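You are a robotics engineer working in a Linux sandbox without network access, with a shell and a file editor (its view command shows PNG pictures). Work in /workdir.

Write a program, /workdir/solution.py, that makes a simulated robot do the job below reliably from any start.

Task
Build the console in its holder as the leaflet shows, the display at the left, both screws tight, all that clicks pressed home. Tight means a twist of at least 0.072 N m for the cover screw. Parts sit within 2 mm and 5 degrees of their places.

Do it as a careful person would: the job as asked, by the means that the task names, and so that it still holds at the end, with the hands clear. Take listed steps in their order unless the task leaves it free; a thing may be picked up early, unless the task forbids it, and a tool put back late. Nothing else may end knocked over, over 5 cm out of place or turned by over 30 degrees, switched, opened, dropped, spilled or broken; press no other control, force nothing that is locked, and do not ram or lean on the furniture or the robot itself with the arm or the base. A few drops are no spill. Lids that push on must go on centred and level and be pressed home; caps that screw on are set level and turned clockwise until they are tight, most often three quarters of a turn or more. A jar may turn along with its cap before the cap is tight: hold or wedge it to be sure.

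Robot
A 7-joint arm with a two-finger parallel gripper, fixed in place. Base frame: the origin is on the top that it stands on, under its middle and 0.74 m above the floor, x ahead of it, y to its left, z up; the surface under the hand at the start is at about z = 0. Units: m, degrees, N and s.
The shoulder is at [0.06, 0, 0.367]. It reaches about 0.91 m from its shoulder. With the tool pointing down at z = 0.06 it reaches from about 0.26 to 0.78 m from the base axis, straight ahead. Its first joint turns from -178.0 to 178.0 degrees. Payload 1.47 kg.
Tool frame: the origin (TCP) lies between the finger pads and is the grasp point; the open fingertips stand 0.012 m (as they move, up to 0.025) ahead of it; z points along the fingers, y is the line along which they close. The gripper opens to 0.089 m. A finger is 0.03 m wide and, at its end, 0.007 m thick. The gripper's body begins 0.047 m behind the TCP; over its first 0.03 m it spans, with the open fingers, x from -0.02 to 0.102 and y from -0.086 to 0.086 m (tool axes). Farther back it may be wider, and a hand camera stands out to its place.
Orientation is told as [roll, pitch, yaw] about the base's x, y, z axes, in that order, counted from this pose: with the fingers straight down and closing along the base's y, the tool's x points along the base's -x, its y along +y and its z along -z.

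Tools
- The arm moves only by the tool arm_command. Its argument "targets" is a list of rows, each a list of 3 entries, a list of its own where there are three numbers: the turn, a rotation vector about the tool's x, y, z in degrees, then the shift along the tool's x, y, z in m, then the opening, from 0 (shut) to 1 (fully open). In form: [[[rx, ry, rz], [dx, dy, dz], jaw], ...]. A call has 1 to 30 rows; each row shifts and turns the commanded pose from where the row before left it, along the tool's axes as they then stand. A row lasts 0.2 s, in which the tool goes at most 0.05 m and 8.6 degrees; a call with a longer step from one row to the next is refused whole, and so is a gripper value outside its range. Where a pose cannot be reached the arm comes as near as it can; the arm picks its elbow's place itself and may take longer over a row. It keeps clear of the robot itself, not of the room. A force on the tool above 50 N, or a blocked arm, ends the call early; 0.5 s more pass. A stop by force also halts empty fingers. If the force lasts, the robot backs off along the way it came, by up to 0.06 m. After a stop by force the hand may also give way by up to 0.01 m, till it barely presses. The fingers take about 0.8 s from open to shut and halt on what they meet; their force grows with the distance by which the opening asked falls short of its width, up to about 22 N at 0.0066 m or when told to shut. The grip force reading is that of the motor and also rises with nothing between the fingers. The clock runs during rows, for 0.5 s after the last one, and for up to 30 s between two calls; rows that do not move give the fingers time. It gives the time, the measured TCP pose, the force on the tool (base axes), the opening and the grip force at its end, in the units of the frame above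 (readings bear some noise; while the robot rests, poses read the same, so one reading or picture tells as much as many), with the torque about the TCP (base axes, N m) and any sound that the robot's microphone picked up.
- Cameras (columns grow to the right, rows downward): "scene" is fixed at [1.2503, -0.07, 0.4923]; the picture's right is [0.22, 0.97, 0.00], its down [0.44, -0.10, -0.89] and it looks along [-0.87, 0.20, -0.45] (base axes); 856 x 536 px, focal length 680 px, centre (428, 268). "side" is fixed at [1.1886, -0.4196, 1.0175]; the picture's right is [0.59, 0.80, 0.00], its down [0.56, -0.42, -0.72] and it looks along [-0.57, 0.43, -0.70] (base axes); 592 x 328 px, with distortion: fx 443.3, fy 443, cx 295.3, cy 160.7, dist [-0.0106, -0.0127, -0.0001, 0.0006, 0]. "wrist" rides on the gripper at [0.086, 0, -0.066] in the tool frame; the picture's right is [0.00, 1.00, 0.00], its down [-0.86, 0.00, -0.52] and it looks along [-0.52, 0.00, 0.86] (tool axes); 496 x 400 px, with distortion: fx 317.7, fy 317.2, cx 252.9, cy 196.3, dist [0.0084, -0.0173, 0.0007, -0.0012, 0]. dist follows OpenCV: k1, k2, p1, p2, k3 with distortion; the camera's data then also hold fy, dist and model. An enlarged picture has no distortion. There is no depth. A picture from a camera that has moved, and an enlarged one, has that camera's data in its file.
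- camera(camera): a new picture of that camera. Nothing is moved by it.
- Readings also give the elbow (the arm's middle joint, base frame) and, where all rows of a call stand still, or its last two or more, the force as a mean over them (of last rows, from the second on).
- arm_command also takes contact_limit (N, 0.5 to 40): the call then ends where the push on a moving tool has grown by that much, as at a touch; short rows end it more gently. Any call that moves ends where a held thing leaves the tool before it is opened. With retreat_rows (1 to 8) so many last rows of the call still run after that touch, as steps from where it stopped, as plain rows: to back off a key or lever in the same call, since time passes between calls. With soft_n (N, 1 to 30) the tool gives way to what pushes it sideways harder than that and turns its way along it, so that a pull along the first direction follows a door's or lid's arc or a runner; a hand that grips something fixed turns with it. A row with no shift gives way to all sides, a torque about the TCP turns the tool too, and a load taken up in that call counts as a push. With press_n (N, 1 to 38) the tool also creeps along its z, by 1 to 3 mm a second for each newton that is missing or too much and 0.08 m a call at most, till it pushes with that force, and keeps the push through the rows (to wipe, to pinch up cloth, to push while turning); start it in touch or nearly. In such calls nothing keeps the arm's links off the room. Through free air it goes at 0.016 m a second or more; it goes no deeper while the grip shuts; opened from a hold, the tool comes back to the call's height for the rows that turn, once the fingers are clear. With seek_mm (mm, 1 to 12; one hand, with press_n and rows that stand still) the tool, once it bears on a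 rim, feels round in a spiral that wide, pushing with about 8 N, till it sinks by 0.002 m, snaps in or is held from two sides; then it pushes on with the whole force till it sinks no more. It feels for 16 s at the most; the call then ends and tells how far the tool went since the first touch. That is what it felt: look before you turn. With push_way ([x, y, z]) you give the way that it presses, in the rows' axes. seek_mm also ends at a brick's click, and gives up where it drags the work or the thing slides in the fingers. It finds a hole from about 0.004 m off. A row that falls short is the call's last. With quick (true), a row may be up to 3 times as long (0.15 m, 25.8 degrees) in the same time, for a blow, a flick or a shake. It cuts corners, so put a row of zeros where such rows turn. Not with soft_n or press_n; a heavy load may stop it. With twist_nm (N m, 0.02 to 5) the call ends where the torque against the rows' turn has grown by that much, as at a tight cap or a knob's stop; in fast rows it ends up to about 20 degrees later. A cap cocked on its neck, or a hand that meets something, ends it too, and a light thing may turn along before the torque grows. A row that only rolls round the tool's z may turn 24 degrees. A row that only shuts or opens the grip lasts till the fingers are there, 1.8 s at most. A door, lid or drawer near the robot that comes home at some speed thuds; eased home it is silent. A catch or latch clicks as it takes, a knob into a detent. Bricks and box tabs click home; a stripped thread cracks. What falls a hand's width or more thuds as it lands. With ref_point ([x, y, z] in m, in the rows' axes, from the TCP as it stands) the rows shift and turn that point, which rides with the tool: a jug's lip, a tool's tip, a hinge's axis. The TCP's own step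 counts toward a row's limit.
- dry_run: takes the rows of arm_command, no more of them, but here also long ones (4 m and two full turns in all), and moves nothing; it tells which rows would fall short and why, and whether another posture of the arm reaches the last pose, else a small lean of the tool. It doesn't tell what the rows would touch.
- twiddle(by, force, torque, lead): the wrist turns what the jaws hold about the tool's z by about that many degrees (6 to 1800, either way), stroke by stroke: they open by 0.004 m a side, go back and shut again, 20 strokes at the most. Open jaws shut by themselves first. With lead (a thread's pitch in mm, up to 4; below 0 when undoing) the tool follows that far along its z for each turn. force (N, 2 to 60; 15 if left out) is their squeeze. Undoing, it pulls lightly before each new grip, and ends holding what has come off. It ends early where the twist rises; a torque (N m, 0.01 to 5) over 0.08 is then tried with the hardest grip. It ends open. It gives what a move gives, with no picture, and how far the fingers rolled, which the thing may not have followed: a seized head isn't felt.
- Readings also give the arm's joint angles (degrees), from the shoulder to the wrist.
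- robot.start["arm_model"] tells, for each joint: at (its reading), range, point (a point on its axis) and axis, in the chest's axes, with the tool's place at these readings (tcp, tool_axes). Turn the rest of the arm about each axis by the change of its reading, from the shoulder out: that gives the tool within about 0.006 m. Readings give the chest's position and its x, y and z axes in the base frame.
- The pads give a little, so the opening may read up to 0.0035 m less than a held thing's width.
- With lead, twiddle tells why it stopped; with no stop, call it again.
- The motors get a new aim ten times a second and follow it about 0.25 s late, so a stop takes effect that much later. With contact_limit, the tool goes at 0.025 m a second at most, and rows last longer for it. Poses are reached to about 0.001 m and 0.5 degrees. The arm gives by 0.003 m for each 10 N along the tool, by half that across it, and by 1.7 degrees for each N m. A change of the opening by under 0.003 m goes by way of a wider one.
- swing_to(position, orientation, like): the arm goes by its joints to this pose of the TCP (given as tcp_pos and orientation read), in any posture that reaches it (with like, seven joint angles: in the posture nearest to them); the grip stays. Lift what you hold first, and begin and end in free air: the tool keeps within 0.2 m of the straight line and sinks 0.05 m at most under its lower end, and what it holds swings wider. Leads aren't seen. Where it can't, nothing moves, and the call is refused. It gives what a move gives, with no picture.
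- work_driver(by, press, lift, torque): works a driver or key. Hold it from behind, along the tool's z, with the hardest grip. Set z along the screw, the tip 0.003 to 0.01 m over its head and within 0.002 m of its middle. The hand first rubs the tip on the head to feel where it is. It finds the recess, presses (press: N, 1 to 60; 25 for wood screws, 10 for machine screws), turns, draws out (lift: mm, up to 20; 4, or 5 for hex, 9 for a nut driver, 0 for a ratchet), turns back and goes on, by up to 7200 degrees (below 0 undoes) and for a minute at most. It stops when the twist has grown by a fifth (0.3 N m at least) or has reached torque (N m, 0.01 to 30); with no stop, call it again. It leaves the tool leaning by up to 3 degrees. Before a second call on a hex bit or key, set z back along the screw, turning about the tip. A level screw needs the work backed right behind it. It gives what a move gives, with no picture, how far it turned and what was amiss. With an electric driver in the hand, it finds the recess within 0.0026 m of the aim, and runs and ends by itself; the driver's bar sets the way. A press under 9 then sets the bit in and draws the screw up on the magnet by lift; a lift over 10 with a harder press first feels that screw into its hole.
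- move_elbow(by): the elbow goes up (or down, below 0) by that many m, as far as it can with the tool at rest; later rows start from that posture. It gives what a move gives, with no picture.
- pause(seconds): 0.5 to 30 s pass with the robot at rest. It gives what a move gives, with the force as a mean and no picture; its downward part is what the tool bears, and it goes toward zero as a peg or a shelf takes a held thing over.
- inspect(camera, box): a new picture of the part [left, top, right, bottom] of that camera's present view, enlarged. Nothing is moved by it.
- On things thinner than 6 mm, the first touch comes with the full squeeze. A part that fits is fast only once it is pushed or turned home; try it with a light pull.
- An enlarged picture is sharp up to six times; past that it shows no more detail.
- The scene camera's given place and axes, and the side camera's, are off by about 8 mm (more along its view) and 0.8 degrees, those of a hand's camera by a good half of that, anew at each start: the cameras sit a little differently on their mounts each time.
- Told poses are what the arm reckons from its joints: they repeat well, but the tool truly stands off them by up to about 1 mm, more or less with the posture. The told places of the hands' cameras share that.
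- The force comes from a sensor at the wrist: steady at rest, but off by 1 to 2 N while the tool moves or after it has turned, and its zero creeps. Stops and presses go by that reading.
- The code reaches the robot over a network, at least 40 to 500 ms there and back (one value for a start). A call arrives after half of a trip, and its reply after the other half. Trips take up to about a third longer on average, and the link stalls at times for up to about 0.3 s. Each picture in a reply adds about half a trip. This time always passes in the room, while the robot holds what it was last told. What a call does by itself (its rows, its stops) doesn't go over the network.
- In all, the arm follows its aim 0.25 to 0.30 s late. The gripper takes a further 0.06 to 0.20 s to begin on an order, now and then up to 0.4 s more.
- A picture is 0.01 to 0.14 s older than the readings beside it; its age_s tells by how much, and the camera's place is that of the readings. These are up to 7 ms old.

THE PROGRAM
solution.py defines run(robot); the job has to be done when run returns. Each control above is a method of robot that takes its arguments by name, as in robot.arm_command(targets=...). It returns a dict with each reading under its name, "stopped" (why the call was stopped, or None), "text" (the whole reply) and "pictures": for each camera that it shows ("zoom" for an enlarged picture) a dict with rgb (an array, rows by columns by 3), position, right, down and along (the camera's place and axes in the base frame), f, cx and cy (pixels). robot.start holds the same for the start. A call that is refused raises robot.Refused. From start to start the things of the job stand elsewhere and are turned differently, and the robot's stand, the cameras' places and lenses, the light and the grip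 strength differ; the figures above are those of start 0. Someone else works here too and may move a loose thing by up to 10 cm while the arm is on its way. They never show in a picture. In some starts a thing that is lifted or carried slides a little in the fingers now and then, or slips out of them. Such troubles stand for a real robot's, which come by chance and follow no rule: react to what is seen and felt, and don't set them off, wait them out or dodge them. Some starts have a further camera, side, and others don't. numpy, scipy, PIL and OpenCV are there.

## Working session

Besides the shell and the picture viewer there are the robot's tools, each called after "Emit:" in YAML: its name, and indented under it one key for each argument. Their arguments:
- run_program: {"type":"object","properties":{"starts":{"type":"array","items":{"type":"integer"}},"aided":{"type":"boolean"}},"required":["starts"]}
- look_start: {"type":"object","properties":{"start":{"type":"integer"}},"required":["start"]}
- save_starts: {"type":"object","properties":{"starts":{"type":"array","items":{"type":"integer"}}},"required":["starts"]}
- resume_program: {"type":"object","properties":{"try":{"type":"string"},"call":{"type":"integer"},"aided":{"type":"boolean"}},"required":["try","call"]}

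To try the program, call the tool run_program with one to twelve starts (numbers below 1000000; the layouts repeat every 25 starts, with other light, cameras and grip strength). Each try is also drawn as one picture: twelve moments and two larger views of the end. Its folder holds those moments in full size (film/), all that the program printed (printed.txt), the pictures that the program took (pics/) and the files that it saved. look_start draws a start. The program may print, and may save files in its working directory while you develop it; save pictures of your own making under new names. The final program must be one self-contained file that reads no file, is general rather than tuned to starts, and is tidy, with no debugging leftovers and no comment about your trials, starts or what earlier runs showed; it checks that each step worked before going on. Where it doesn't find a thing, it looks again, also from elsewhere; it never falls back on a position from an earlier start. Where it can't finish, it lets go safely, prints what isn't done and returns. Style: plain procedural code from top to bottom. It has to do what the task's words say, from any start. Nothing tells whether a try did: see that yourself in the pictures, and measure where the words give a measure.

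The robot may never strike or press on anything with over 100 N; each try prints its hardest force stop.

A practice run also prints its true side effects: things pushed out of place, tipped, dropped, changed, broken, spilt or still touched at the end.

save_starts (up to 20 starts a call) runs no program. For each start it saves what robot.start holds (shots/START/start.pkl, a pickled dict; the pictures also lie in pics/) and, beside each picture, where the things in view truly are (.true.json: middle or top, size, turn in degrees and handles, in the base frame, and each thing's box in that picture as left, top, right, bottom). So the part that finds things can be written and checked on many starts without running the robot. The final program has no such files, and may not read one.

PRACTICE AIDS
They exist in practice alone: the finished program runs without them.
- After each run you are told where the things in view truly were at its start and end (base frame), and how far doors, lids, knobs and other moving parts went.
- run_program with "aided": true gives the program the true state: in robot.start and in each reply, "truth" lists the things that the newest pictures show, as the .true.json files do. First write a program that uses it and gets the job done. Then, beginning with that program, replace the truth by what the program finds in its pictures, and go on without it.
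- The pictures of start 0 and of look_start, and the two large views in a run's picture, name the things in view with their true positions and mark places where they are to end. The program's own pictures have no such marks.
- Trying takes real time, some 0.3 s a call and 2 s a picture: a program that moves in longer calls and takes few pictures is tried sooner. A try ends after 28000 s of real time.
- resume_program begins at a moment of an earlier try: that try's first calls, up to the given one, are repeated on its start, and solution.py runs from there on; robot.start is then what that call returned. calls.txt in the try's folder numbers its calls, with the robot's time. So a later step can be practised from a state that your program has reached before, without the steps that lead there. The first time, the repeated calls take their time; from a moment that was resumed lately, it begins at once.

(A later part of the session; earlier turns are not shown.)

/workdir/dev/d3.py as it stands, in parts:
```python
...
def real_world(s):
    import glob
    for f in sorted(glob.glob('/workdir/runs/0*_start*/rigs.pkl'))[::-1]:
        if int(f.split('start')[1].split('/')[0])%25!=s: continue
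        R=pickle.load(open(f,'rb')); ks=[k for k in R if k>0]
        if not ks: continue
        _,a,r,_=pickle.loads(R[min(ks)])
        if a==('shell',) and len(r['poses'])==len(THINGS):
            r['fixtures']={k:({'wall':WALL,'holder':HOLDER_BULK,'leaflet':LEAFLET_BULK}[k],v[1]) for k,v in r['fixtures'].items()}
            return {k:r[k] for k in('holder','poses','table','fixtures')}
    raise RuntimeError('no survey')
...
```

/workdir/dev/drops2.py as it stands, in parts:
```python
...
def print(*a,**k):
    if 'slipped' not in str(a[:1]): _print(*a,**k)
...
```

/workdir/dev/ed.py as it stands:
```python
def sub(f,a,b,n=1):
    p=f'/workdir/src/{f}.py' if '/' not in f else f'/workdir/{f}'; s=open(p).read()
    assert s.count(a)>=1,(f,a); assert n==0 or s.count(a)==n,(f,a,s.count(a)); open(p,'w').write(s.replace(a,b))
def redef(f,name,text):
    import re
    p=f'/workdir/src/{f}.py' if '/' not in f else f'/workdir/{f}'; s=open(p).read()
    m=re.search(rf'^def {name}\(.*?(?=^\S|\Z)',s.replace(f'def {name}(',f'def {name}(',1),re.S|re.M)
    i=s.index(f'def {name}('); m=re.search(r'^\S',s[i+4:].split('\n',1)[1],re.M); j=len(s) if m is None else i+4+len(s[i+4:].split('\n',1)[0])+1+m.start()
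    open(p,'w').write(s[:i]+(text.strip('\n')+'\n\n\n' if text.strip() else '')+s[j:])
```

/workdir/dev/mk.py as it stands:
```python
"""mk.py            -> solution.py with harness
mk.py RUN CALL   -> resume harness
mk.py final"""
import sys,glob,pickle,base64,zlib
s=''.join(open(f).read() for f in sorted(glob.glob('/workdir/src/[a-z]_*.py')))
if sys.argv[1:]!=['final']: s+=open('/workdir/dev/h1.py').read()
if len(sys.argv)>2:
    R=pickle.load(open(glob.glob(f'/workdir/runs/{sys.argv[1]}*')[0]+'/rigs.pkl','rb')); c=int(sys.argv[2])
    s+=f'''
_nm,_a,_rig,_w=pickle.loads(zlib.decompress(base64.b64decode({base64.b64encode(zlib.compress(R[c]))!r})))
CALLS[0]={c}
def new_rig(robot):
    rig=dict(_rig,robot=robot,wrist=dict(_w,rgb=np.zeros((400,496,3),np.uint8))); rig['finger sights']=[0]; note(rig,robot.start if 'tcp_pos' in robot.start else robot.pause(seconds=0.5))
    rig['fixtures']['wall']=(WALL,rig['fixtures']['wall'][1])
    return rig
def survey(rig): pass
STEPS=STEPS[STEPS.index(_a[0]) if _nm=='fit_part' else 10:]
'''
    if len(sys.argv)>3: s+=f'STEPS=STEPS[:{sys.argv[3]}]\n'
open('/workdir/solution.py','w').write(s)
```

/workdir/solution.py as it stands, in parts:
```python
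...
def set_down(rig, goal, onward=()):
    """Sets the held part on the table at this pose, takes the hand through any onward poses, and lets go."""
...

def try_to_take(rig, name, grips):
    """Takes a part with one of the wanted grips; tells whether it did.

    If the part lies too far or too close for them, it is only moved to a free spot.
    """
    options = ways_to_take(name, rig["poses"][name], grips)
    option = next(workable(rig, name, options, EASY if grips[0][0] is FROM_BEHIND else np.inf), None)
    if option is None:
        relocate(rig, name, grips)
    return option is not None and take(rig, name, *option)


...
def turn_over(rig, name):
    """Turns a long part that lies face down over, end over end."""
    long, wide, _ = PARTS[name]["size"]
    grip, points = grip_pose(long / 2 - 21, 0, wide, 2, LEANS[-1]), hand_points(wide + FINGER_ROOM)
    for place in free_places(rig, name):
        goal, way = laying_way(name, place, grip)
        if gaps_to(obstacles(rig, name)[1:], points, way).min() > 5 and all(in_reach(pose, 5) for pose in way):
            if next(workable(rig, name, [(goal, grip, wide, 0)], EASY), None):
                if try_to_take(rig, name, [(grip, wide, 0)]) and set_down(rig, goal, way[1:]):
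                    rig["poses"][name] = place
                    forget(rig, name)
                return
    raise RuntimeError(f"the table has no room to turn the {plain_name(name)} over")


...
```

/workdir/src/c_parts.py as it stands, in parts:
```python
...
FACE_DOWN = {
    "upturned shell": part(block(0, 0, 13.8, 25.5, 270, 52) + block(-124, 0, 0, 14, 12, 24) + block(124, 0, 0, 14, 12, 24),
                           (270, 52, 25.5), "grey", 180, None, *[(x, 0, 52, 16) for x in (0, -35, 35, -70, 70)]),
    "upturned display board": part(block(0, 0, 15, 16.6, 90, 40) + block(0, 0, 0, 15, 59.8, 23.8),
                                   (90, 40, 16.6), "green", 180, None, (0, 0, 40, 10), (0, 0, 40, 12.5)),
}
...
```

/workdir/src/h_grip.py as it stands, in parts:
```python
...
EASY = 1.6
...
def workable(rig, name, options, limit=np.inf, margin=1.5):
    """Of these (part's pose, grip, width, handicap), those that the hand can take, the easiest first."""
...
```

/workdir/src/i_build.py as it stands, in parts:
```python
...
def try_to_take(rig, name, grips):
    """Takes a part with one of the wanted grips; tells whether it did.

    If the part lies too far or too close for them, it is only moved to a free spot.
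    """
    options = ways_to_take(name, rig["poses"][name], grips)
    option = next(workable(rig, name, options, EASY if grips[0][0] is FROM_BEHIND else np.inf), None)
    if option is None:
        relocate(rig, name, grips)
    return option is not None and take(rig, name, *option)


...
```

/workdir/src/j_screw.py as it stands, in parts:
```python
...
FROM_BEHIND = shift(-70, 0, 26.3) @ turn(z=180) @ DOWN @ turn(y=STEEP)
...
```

View /workdir/runs/057_start2/film.png

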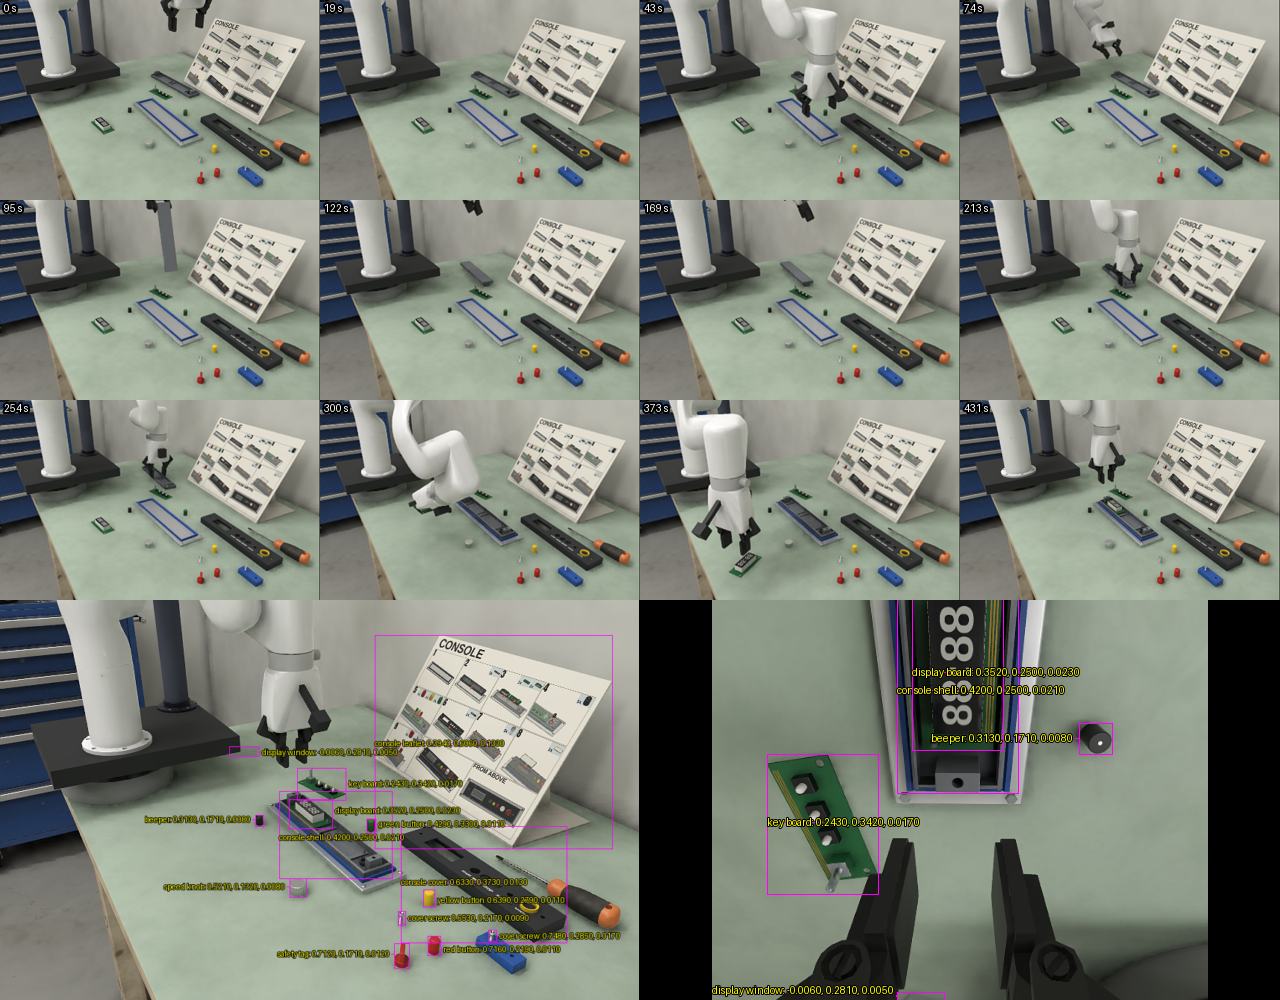

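```bash
cd /workdir && python - <<'EOF'
import cv2,glob,numpy as np
F=sorted(glob.glob('runs/057_start2/film/*')); a=cv2.imread(F[0],0); h,w=a.shape; T=a[int(.15*h):int(.4*h),int(.8*w):int(.95*w)]
for f in F:
    b=cv2.imread(f,0)
    if b is not None and b.shape==a.shape: print(f[-22:],cv2.minMaxLoc(cv2.matchTemplate(b,T,cv2.TM_CCOEFF_NORMED))[3])
EOF
sed -n 66,125p runs/057_start2/trace.txt | cut -c1-150 | grep -v "refine\|standing\|close_fit\|unknown"
```

```text
_start2/film/00_0s.png (512, 60)
start2/film/01_19s.png (512, 60)
start2/film/02_43s.png (512, 60)
start2/film/03_74s.png (512, 60)
start2/film/04_95s.png (513, 59)
tart2/film/05_122s.png (513, 59)
tart2/film/06_169s.png (513, 59)
tart2/film/07_213s.png (513, 59)
tart2/film/08_254s.png (513, 59)
tart2/film/09_300s.png (513, 59)
tart2/film/10_373s.png (513, 59)
tart2/film/11_431s.png (513, 59)
 109  132.8   panorama 15
 109  132.8   spotted upturned shell <62.6 424.1 -0.0 y172.7 t0.0>
 109  132.8   fit_fallen  ( ) shell <60.0 425.0 0.0 y-7.8 t0.0> -> (<68.2 424.3 28.9 y-6.8 t11.3> 0.275)
 109  132.8   fit_fallen  ( ) upturned shell <60.0 425.0 0.0 y-7.8 t0.0> -> (<62.9 424.5 -0.8 y172.7 t0.8> 0)
 109  132.8 look_near -> (upturned shell <62.6 424.1 -0.0 y172.7 t0.0>)
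 109  132.8 fit_part  shell
 109  132.8   fetch  shell ((<-0.0 0.0 30.1 y180.0 t0.0> 52 1.12) (<0.0 -0.0 30.1 y-0.0 t0.0> 52 0.0153))
 109  132.8     turn_over  upturned shell
 109  132.8       take  upturned shell <62.6 424.1 -0.0 y172.7 t0.0> <127.7 0.0 26.2 y180.0 t56.0> 52
 110  169.2         approach  upturned shell <62.6 424.1 -0.0 y172.7 t0.0> <127.7 0.0 26.2 y180.0 t56.0>
 110  169.2           travel  <-93.9 444.2 106.8 y-7.3 t56.0> <-64.0 440.4 26.2 y-7.3 t56.0> -> True
 116  177.8         approach -> <64.5 423.8 -2.3 y172.6 t0.0>
 120  184.3       take -> True F[-0.3  0.1 -0.1] w52.0
 120  184.3       set_down  <-61.4 439.8 136.8 y-7.0 t74.0> (<21.6 429.7 245.0 y-7.0 t50.0> <43.9 427.0 235.5 y-7.0 t50.0> <65.2 424.4 223.9 y-7.0 t50
 120  184.3         travel  <0.2 432.5 270.7 y-7.1 t49.9> -> True
 126  193.2         check_grip  
 126  193.2         check_grip -> None [ 49.7   0.3 121.3  -0.3 124.5  -0.1]
 126  193.2         lower  <0.1 432.2 252.3 y-6.7 t50.5> -> None F[0.1 0.5 0.7] w52.0
 135  213.4         release  <-61.4 439.8 136.8 y-7.0 t74.0> -> None F[ 0.   0.6 -0.2] w61.2
 137  216.9       set_down -> True
 137  216.9     turn_over -> None
 137  216.9     look_near  shell <60.0 425.0 0.0 y173.0 t0.0> 0
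 137  216.9       travel  <60.0 417.0 302.8 y90.0 t26.2> -> True
 151  223.3       panorama 20
 151  223.3       travel  <183.7 398.3 302.8 y72.7 t26.2> -> True
 163  230.9       panorama 21
 163  230.9       spotted shell <88.3 422.1 -0.0 y172.9 t0.0>
 163  230.9     look_near -> (shell <88.3 422.1 -0.0 y172.9 t0.0>)
 163  230.9     take  shell <88.3 422.1 -0.0 y172.9 t0.0> <0.0 -0.0 30.1 y-0.0 t0.0> 52
 164  240.9       approach  shell <88.3 422.1 -0.0 y172.9 t0.0> <0.0 -0.0 30.1 y-0.0 t0.0>
 164  240.9         travel  <147.9 414.6 100.1 y172.9 t0.0> <88.3 422.1 30.1 y172.9 t0.0> -> True
 169  247.6       approach -> <88.8 421.4 -1.2 y172.9 t0.0>
 173  254.0     take -> True F[0.1 0.1 0.6] w52.0
 173  254.0   fetch -> None
 173  254.0   put_in  shell
 173  254.0     travel  <420.0 249.9 60.2 y-0.0 t0.2> -> True
 177  262.0     offer  shell (0 0)
 178  262.0       check_grip  
 178  262.0       check_grip -> None [  0.   -0.   30.6 179.9  -0.    0.3]
 179  263.7       push  <419.9 249.8 32.8 y-0.0 t0.3> 12 -> 37.4 F[-0.1  0.3  0. ] w52.0
 186  273.4     offer -> -0.433
 186  273.4     release  <420.0 249.9 6.8 y-0.0 t0.0> 5 -> None F[ 0.   0.  -0.4] w57.2
 188  276.9     looks_seated  shell 0.45
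```

```bash
cd /workdir && grep -n "FROM_BEHIND" src/i_build.py && cat > /tmp/e.py <<'EOF'
exec(open('/workdir/dev/ed.py').read())
sub('i_build','''    option = next(workable(rig, name, options, EASY if grips[0][0] is FROM_BEHIND else np.inf), None)
''','''    option = next(workable(rig, name, options, EASY if grips[0][0] is FROM_BEHIND or name in FACE_DOWN else np.inf), None)
''')
EOF
python /tmp/e.py; export OMP_NUM_THREADS=1 OPENBLAS_NUM_THREADS=1; (FLIP=1 timeout 200 python dev/d3.py 1 2 3 4 5 6 7 8 9 10 11 12 > /tmp/m1.txt 2>&1 &); FLIP=1 timeout 200 python dev/d3.py 13 14 15 16 17 18 19 20 21 22 24; timeout 100 python dev/d3.py 13; cat /tmp/m1.txt; tail -3 /tmp/r1.txt
```

```text
156:    option = next(workable(rig, name, options, EASY if grips[0][0] is FROM_BEHIND else np.inf), None)
13 100 0 ['lost shell', 'lost display board', 'The console is built.'] 
14 105 0 ['lost shell', 'lost display board', 'The console is built.'] 
15 0 0 ["Stopped because 'shell'. Not done: shell, display board."] 
16 98 0 ['lost shell', 'lost display board', 'The console is built.'] 
17 90 0 ['lost shell', 'lost display board', 'The console is built.'] 
18 2 0 ['Stopped because the hand has no room to move the upturned shell. Not d'] 
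19 108 0 ['lost shell', 'lost display board', 'The console is built.'] 
20 4 0 ['Stopped because the hand has no room to move the upturned shell. Not d'] 
21 106 0 ['lost shell', 'lost display board', 'The console is built.'] 
22 97 0 ['lost shell', 'lost display board', 'The console is built.'] 
24 75 0 ['lost shell', 'lost display board', 'The console is built.'] 
13 773 0 [53, 53, 53] ['The console is built.']
1 91 1 ['STOP turn_over/set_down/travel', 'STOP turn_over/set_down/travel', 'STOP turn_over/set_down/travel'] ['The console is built.']
2 0 0 ["Stopped because 'shell'. Not done: shell, display board."] 
3 104 0 ['lost shell', 'lost display board', 'The console is built.'] 
4 97 0 ['lost shell', 'lost display board', 'The console is built.'] 
5 89 0 ['lost shell', 'lost display board', 'The console is built.'] 
6 0 0 ["Stopped because 'shell'. Not done: shell, display board."] 
7 79 0 ['lost shell', 'lost display board', 'The console is built.'] 
8 89 0 ['lost shell', 'lost display board', 'The console is built.'] 
9 100 0 ['lost shell', 'lost display board', 'The console is built.'] 
10 116 0 ['lost shell', 'lost display board', 'The console is built.'] 
11 107 0 ['lost shell', 'lost display board', 'The console is built.'] 
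12 94 0 ['lost shell', 'lost display board', 'The console is built.'] 
6 display board ['0.87', '0.69'] display b <423 -73 16 y-47 t5> | was same
9 shell ['0.93', '0.56'] shell <478 -116 11 y-46 t7> | was same
9 display board ['0.64', '0.60'] None | was same
```

```bash
cd /workdir && cat > /tmp/e.py <<'EOF'
exec(open('/workdir/dev/ed.py').read())
sub('i_build','''    option = next(workable(rig, name, options, EASY if grips[0][0] is FROM_BEHIND or name in FACE_DOWN else np.inf), None)
''','''    option = next(workable(rig, name, options, EASY if grips[0][0] is FROM_BEHIND else limit), None)
''')
sub('i_build','def try_to_take(rig, name, grips):','def try_to_take(rig, name, grips, limit=np.inf):')
sub('i_build','if try_to_take(rig, name, [(grip, wide, 0)]) and set_down(rig, goal, way[1:]):','if try_to_take(rig, name, [(grip, wide, 0)], EASY + 0.8) and set_down(rig, goal, way[1:]):')
EOF
python /tmp/e.py; sed -i "s/if a==('shell',) and len/if a==('shell',) and 'shell' in r['poses'] and len/" dev/d3.py; export OMP_NUM_THREADS=1 OPENBLAS_NUM_THREADS=1; FLIP=1 timeout 200 python dev/d3.py 2 6 13 15 18 20; python dev/mk.py final && python dev/lint.py; awk 'length>128{print FILENAME": "FNR}' solution.py; wc -l solution.py; cp solution.py old/final_058.py; rm -rf old/src_058; cp -r src old/src_058
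```

```text
2 75 0 ['lost shell', 'lost display board', 'The console is built.'] 
6 92 0 ['lost shell', 'lost display board', 'The console is built.'] 
13 100 0 ['lost shell', 'lost display board', 'The console is built.'] 
15 75 0 ['lost shell', 'lost display board', 'The console is built.'] 
18 93 0 ['lost shell', 'lost display board', 'The console is built.'] 
20 79 0 ['lost shell', 'lost display board', 'The console is built.'] 
undefined run trouble
2203 solution.py
```

Emit:
run_program:
  starts: [216,217,218,219,220,221,222,223]

```text
start 216: the program ran to its end; ended at 1386 s after 1033 calls; force stops 0; side effects: none; picture: runs/058_start216/film.png
truly, at the start (base frame, m): console shell middle [0.514, -0.243, 0.013], turned -179.0 degrees; display board middle [0.794, 0.031, 0.008], turned -156.0 degrees; key board middle [0.76, -0.206, 0.017], turned -38.0 degrees; console cover middle [0.289, -0.162, 0.013], turned 179.0 degrees; green button middle [0.271, 0.075, 0.011], turned 149.0 degrees; yellow button middle [0.312, 0.041, 0.011], turned -39.0 degrees; red button middle [0.283, -0.04, 0.011], turned -31.0 degrees; cover screw middle [0.217, -0.028, 0.009], turned 106.0 degrees; cover screw middle [0.214, -0.067, 0.009], turned 161.0 degrees; beeper middle [0.542, -0.16, 0.008], turned -125.0 degrees; display window middle [0.64, 0.09, 0.005], turned -111.0 degrees; speed knob middle [0.431, 0.053, 0.008], turned -171.0 degrees; safety tag middle [0.29, -0.084, 0.012], turned -70.0 degrees; console leaflet middle [0.492, -0.412, 0.133], turned -178.0 degrees; cross screwdriver middle [0.249, -0.247, 0.015], turned -2.0 degrees
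truly, at the end (base frame, m): console shell middle [0.479, -0.049, 0.021], turned 180.0 degrees; display board middle [0.547, -0.05, 0.023], turned 180.0 degrees; key board middle [0.444, -0.049, 0.032], turned 180.0 degrees; console cover middle [0.479, -0.049, 0.029], turned 180.0 degrees; green button middle [0.48, -0.05, 0.033], turned 134.0 degrees; yellow button middle [0.459, -0.049, 0.033], turned -54.0 degrees; red button middle [0.438, -0.049, 0.033], turned -33.0 degrees; cover screw middle [0.603, -0.05, 0.032], turned 103.0 degrees; cover screw middle [0.355, -0.049, 0.032], turned 172.0 degrees; beeper middle [0.376, -0.049, 0.019], turned -109.0 degrees; display window middle [0.547, -0.049, 0.039], turned -180.0 degrees; speed knob middle [0.412, -0.049, 0.046], turned 174.0 degrees; safety tag middle [0.378, -0.049, 0.049], turned 0.0 degrees; cross screwdriver middle [0.251, -0.243, 0.013], turned 1.0 degrees; console leaflet middle [0.492, -0.412, 0.133], turned -178.0 degrees
The driver slipped out of the hand.
The left screw is tight: it bore 0.17 N m.
The right screw is tight: it bore 0.17 N m.
The window slipped out of the hand.
The console is built.

start 217: the program ran to its end; ended at 1293 s after 991 calls; force stops 0; side effects: none; picture: runs/058_start217/film.png
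truly, at the start (base frame, m): console shell middle [0.641, -0.315, 0.013], turned 168.0 degrees; display board middle [0.502, 0.06, 0.008], turned -123.0 degrees; key board middle [0.494, -0.069, 0.017], turned 4.0 degrees; console cover middle [0.183, -0.273, 0.013], turned 180.0 degrees; green button middle [0.277, -0.06, 0.011], turned 99.0 degrees; yellow button middle [0.151, -0.204, 0.011], turned 11.0 degrees; red button middle [0.347, -0.068, 0.011], turned 90.0 degrees; cover screw middle [0.116, -0.189, 0.009], turned 92.0 degrees; cover screw middle [0.205, -0.207, 0.009], turned 180.0 degrees; beeper middle [0.595, -0.177, 0.008], turned 69.0 degrees; display window middle [0.844, -0.113, 0.005], turned 124.0 degrees; speed knob middle [0.17, -0.142, 0.008], turned -87.0 degrees; safety tag middle [0.402, -0.338, 0.012], turned 122.0 degrees; console leaflet middle [0.407, -0.509, 0.133], turned 180.0 degrees; cross screwdriver middle [0.107, -0.347, 0.015], turned -4.0 degrees
truly, at the end (base frame, m): console shell middle [0.38, -0.15, 0.021], turned 180.0 degrees; display board middle [0.449, -0.149, 0.023], turned 180.0 degrees; key board middle [0.344, -0.15, 0.032], turned -180.0 degrees; console cover middle [0.38, -0.149, 0.029], turned 180.0 degrees; green button middle [0.38, -0.15, 0.033], turned 114.0 degrees; yellow button middle [0.359, -0.15, 0.033], turned 71.0 degrees; red button middle [0.338, -0.15, 0.033], turned 105.0 degrees; cover screw middle [0.504, -0.15, 0.032], turned 129.0 degrees; cover screw middle [0.256, -0.149, 0.032], turned -178.0 degrees; beeper middle [0.277, -0.15, 0.019], turned 84.0 degrees; display window middle [0.448, -0.149, 0.039], turned 180.0 degrees; speed knob middle [0.312, -0.15, 0.046], turned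 -42.0 degrees; safety tag middle [0.279, -0.149, 0.049], turned 180.0 degrees; cross screwdriver middle [0.105, -0.347, 0.008], turned -5.0 degrees; console leaflet middle [0.407, -0.509, 0.133], turned 180.0 degrees
The driver slipped out of the hand.
The driver slipped out of the hand.
The left screw is tight: it bore 0.22 N m.
The right screw is tight: it bore 0.15 N m.
The window slipped out of the hand.
The console is built.

start 218: the program ran to its end; ended at 1389 s after 885 calls; force stops 0; side effects: none; picture: runs/058_start218/film.png
truly, at the start (base frame, m): console shell middle [0.765, -0.23, 0.013], turned -179.0 degrees; display board middle [0.533, 0.108, 0.008], turned 180.0 degrees; key board middle [0.753, -0.072, 0.017], turned -156.0 degrees; console cover middle [0.288, -0.221, 0.013], turned -177.0 degrees; green button middle [0.449, -0.026, 0.011], turned -104.0 degrees; yellow button middle [0.215, -0.093, 0.011], turned 134.0 degrees; red button middle [0.272, -0.142, 0.011], turned -133.0 degrees; cover screw middle [0.292, -0.049, 0.009], turned -131.0 degrees; cover screw middle [0.118, -0.135, 0.017], turned 180.0 degrees; beeper middle [0.523, -0.28, 0.008], turned 154.0 degrees; display window middle [0.858, -0.019, 0.005], turned -126.0 degrees; speed knob middle [0.365, 0.015, 0.008], turned -55.0 degrees; safety tag middle [0.51, 0.043, 0.012], turned 57.0 degrees
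truly, at the end (base frame, m): console shell middle [0.48, -0.101, 0.021], turned 180.0 degrees; display board middle [0.548, -0.1, 0.023], turned 180.0 degrees; key board middle [0.443, -0.1, 0.032], turned -180.0 degrees; console cover middle [0.48, -0.101, 0.029], turned 180.0 degrees; green button middle [0.479, -0.1, 0.033], turned -103.0 degrees; yellow button middle [0.458, -0.1, 0.033], turned 165.0 degrees; red button middle [0.437, -0.1, 0.033], turned -102.0 degrees; cover screw middle [0.356, -0.101, 0.032], turned -123.0 degrees; cover screw middle [0.604, -0.101, 0.032], turned -115.0 degrees; beeper middle [0.377, -0.101, 0.019], turned -176.0 degrees; display window middle [0.548, -0.101, 0.039], turned 180.0 degrees; speed knob middle [0.411, -0.101, 0.046], turned -56.0 degrees; safety tag middle [0.379, -0.101, 0.049], turned 0.0 degrees; cross screwdriver middle [0.187, -0.295, 0.015], turned 1.0 degrees; console leaflet middle [0.494, -0.448, 0.133], turned -180.0 degrees
The left screw is tight: it bore 0.18 N m.
The right screw is tight: it bore 0.21 N m.
The console is built.

start 219: the program ran to its end; ended at 1225 s after 854 calls; force stops 0; side effects: none; picture: runs/058_start219/film.png
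truly, at the start (base frame, m): console shell middle [0.254, 0.345, 0.013], turned 31.0 degrees; display board middle [0.239, 0.087, 0.008], turned -169.0 degrees; key board middle [0.213, 0.001, 0.017], turned 178.0 degrees; console cover middle [0.622, 0.317, 0.013], turned -2.0 degrees; green button middle [0.631, 0.089, 0.011], turned 44.0 degrees; yellow button middle [0.667, 0.176, 0.011], turned -15.0 degrees; red button middle [0.703, 0.213, 0.011], turned -169.0 degrees; cover screw middle [0.747, 0.125, 0.009], turned 156.0 degrees; cover screw middle [0.707, 0.153, 0.009], turned -125.0 degrees; beeper middle [0.027, 0.325, 0.008], turned 67.0 degrees; display window middle [0.48, 0.049, 0.005], turned -98.0 degrees; speed knob middle [0.427, 0.316, 0.008], turned 92.0 degrees; safety tag middle [0.451, 0.266, 0.012], turned 134.0 degrees
truly, at the end (base frame, m): console shell middle [0.469, 0.201, 0.021], turned 0.0 degrees; display board middle [0.402, 0.2, 0.023], turned 0.0 degrees; key board middle [0.505, 0.2, 0.032], turned 0.0 degrees; console cover middle [0.47, 0.2, 0.029], turned 0.0 degrees; green button middle [0.469, 0.2, 0.033], turned 29.0 degrees; yellow button middle [0.49, 0.2, 0.033], turned -30.0 degrees; red button middle [0.511, 0.201, 0.033], turned 176.0 degrees; cover screw middle [0.593, 0.201, 0.032], turned -138.0 degrees; display window middle [0.402, 0.2, 0.039], turned -180.0 degrees; speed knob middle [0.537, 0.201, 0.046], turned 47.0 degrees; safety tag middle [0.571, 0.201, 0.049], turned 180.0 degrees; cross screwdriver middle [0.755, 0.393, 0.015], turned -179.0 degrees; console leaflet middle [0.479, 0.562, 0.133], turned 3.0 degrees
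The left screw is tight: it bore 0.16 N m.
The right screw is tight: it bore 0.20 N m.
The console is built.

start 220: the program ran to its end; ended at 1413 s after 911 calls; force stops 0; side effects: none; picture: runs/058_start220/film.png
truly, at the start (base frame, m): console shell middle [0.618, -0.245, 0.013], turned -160.0 degrees; display board middle [0.708, 0.07, 0.008], turned -101.0 degrees; key board middle [0.493, 0.005, 0.017], turned -6.0 degrees; console cover middle [0.258, -0.218, 0.013], turned -178.0 degrees; green button middle [0.363, -0.026, 0.011], turned -8.0 degrees; yellow button middle [0.302, 0.094, 0.011], turned 138.0 degrees; red button middle [0.405, -0.286, 0.011], turned 152.0 degrees; cover screw middle [0.195, -0.111, 0.009], turned -11.0 degrees; cover screw middle [0.118, -0.135, 0.017], turned 180.0 degrees; beeper middle [0.787, -0.065, 0.008], turned 5.0 degrees; display window middle [0.722, -0.047, 0.005], turned -8.0 degrees; speed knob middle [0.28, 0.144, 0.008], turned -133.0 degrees; safety tag middle [0.259, -0.059, 0.012], turned 148.0 degrees; console leaflet middle [0.417, -0.451, 0.133], turned 175.0 degrees; cross screwdriver middle [0.24, -0.295, 0.015], turned 0.0 degrees
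truly, at the end (base frame, m): console shell middle [0.48, -0.099, 0.021], turned 180.0 degrees; display board middle [0.548, -0.099, 0.023], turned -180.0 degrees; key board middle [0.444, -0.099, 0.032], turned -179.0 degrees; console cover middle [0.48, -0.1, 0.029], turned 180.0 degrees; green button middle [0.48, -0.099, 0.033], turned -7.0 degrees; yellow button middle [0.459, -0.099, 0.033], turned 124.0 degrees; red button middle [0.438, -0.099, 0.033], turned -162.0 degrees; cover screw middle [0.356, -0.099, 0.032], turned -33.0 degrees; cover screw middle [0.604, -0.1, 0.032], turned -109.0 degrees; beeper middle [0.377, -0.099, 0.019], turned 7.0 degrees; display window middle [0.548, -0.1, 0.039], turned 0.0 degrees; speed knob middle [0.412, -0.1, 0.046], turned -129.0 degrees; safety tag middle [0.379, -0.099, 0.049], turned 180.0 degrees; cross screwdriver middle [0.241, -0.294, 0.015], turned -1.0 degrees; console leaflet middle [0.417, -0.451, 0.133], turned 175.0 degrees
The left screw is tight: it bore 0.19 N m.
The right screw is tight: it bore 0.22 N m.
The console is built.

start 221: the program ran to its end; ended at 1509 s after 974 calls; force stops 0; side effects: none; picture: runs/058_start221/film.png
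truly, at the start (base frame, m): console shell middle [0.701, -0.364, 0.013], turned -12.0 degrees; display board middle [0.794, -0.137, 0.008], turned -18.0 degrees; key board middle [0.599, -0.08, 0.017], turned -166.0 degrees; console cover middle [0.24, -0.315, 0.013], turned 178.0 degrees; green button middle [0.218, -0.199, 0.011], turned 67.0 degrees; yellow button middle [0.436, -0.049, 0.011], turned 93.0 degrees; red button middle [0.477, -0.085, 0.011], turned -61.0 degrees; cover screw middle [0.228, -0.139, 0.009], turned -53.0 degrees; cover screw middle [0.145, -0.169, 0.009], turned 2.0 degrees; beeper middle [0.695, -0.094, 0.008], turned 82.0 degrees; display window middle [0.71, -0.237, 0.005], turned 103.0 degrees; speed knob middle [0.293, -0.104, 0.008], turned 83.0 degrees; safety tag middle [0.492, -0.281, 0.012], turned -22.0 degrees
truly, at the end (base frame, m): console shell middle [0.43, -0.2, 0.021], turned 180.0 degrees; display board middle [0.497, -0.2, 0.023], turned -180.0 degrees; key board middle [0.394, -0.2, 0.032], turned -180.0 degrees; console cover middle [0.43, -0.2, 0.029], turned 180.0 degrees; green button middle [0.43, -0.2, 0.033], turned 112.0 degrees; yellow button middle [0.409, -0.2, 0.033], turned 94.0 degrees; red button middle [0.388, -0.2, 0.033], turned -86.0 degrees; cover screw middle [0.306, -0.2, 0.032], turned -24.0 degrees; cover screw middle [0.554, -0.2, 0.032], turned 60.0 degrees; beeper middle [0.327, -0.2, 0.019], turned 97.0 degrees; display window middle [0.498, -0.2, 0.039], turned 180.0 degrees; speed knob middle [0.362, -0.2, 0.046], turned 112.0 degrees; safety tag middle [0.329, -0.2, 0.049], turned 0.0 degrees; cross screwdriver middle [0.197, -0.387, 0.015], turned 2.0 degrees; console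 leaflet middle [0.408, -0.544, 0.133], turned -176.0 degrees
The display board slipped out of the hand.
The red button slipped out of the hand.
The left screw is tight: it bore 0.17 N m.
The right screw is tight: it bore 0.16 N m.
The console is built.

start 222: the program ran to its end; ended at 1370 s after 863 calls; force stops 0; side effects: none; picture: runs/058_start222/film.png
truly, at the start (base frame, m): console shell middle [0.636, -0.262, 0.013], turned 169.0 degrees; display board middle [0.53, 0.046, 0.008], turned 81.0 degrees; key board middle [0.746, -0.134, 0.017], turned 103.0 degrees; console cover middle [0.294, -0.216, 0.013], turned 179.0 degrees; green button middle [0.385, 0.028, 0.011], turned 169.0 degrees; yellow button middle [0.458, 0.023, 0.011], turned -99.0 degrees; red button middle [0.45, -0.036, 0.011], turned 169.0 degrees; cover screw middle [0.298, -0.065, 0.009], turned 103.0 degrees; cover screw middle [0.359, -0.016, 0.009], turned 120.0 degrees; beeper middle [0.826, -0.222, 0.008], turned -37.0 degrees; display window middle [0.811, -0.313, 0.005], turned -95.0 degrees; speed knob middle [0.465, -0.243, 0.008], turned -5.0 degrees; safety tag middle [0.265, 0.142, 0.012], turned -132.0 degrees
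truly, at the end (base frame, m): console shell middle [0.479, -0.1, 0.021], turned 180.0 degrees; display board middle [0.547, -0.101, 0.023], turned 180.0 degrees; key board middle [0.443, -0.101, 0.032], turned -180.0 degrees; console cover middle [0.479, -0.1, 0.029], turned 180.0 degrees; green button middle [0.479, -0.1, 0.033], turned 169.0 degrees; yellow button middle [0.458, -0.1, 0.033], turned -100.0 degrees; red button middle [0.437, -0.101, 0.033], turned -101.0 degrees; cover screw middle [0.603, -0.1, 0.032], turned 89.0 degrees; cover screw middle [0.355, -0.1, 0.032], turned 98.0 degrees; beeper middle [0.376, -0.1, 0.019], turned -22.0 degrees; display window middle [0.547, -0.1, 0.039], turned 0.0 degrees; speed knob middle [0.411, -0.101, 0.046], turned 25.0 degrees; safety tag middle [0.378, -0.1, 0.049], turned 180.0 degrees; cross screwdriver middle [0.241, -0.294, 0.015], turned -1.0 degrees; console leaflet middle [0.456, -0.429, 0.133], turned -179.0 degrees
The left screw is tight: it bore 0.14 N m.
The right screw is tight: it bore 0.19 N m.
The console is built.

start 223: the program ran to its end; ended at 1274 s after 874 calls; force stops 0; side effects: none; picture: runs/058_start223/film.png
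truly, at the start (base frame, m): console shell middle [0.658, -0.31, 0.013], turned 175.0 degrees; display board middle [0.845, -0.118, 0.008], turned -101.0 degrees; key board middle [0.538, 0.007, 0.017], turned 73.0 degrees; console cover middle [0.242, -0.266, 0.013], turned -176.0 degrees; green button middle [0.302, -0.126, 0.011], turned -39.0 degrees; yellow button middle [0.203, -0.02, 0.011], turned 86.0 degrees; red button middle [0.332, -0.028, 0.011], turned 98.0 degrees; cover screw middle [0.176, -0.098, 0.009], turned -48.0 degrees; beeper middle [0.445, -0.246, 0.008], turned -163.0 degrees; display window middle [0.769, -0.134, 0.005], turned 65.0 degrees; speed knob middle [0.449, -0.074, 0.008], turned -104.0 degrees; safety tag middle [0.214, -0.196, 0.012], turned -34.0 degrees; console leaflet middle [0.418, -0.505, 0.133], turned 179.0 degrees; cross screwdriver middle [0.214, -0.365, 0.015], turned 1.0 degrees
truly, at the end (base frame, m): console shell middle [0.48, -0.15, 0.021], turned 180.0 degrees; display board middle [0.549, -0.149, 0.023], turned 180.0 degrees; key board middle [0.444, -0.149, 0.032], turned 180.0 degrees; console cover middle [0.481, -0.149, 0.029], turned 180.0 degrees; green button middle [0.48, -0.149, 0.033], turned -39.0 degrees; yellow button middle [0.459, -0.149, 0.033], turned 102.0 degrees; red button middle [0.438, -0.149, 0.033], turned 98.0 degrees; cover screw middle [0.356, -0.15, 0.032], turned -138.0 degrees; cover screw middle [0.604, -0.15, 0.032], turned -60.0 degrees; display window middle [0.549, -0.15, 0.039], turned 0.0 degrees; speed knob middle [0.412, -0.149, 0.046], turned -30.0 degrees; safety tag middle [0.38, -0.149, 0.049], turned -1.0 degrees; cross screwdriver middle [0.213, -0.365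, 0.015], turned 0.0 degrees; console leaflet middle [0.418, -0.505, 0.133], turned 179.0 degrees
The left screw is tight: it bore 0.23 N m.
The right screw is tight: it bore 0.16 N m.
The console is built.
```

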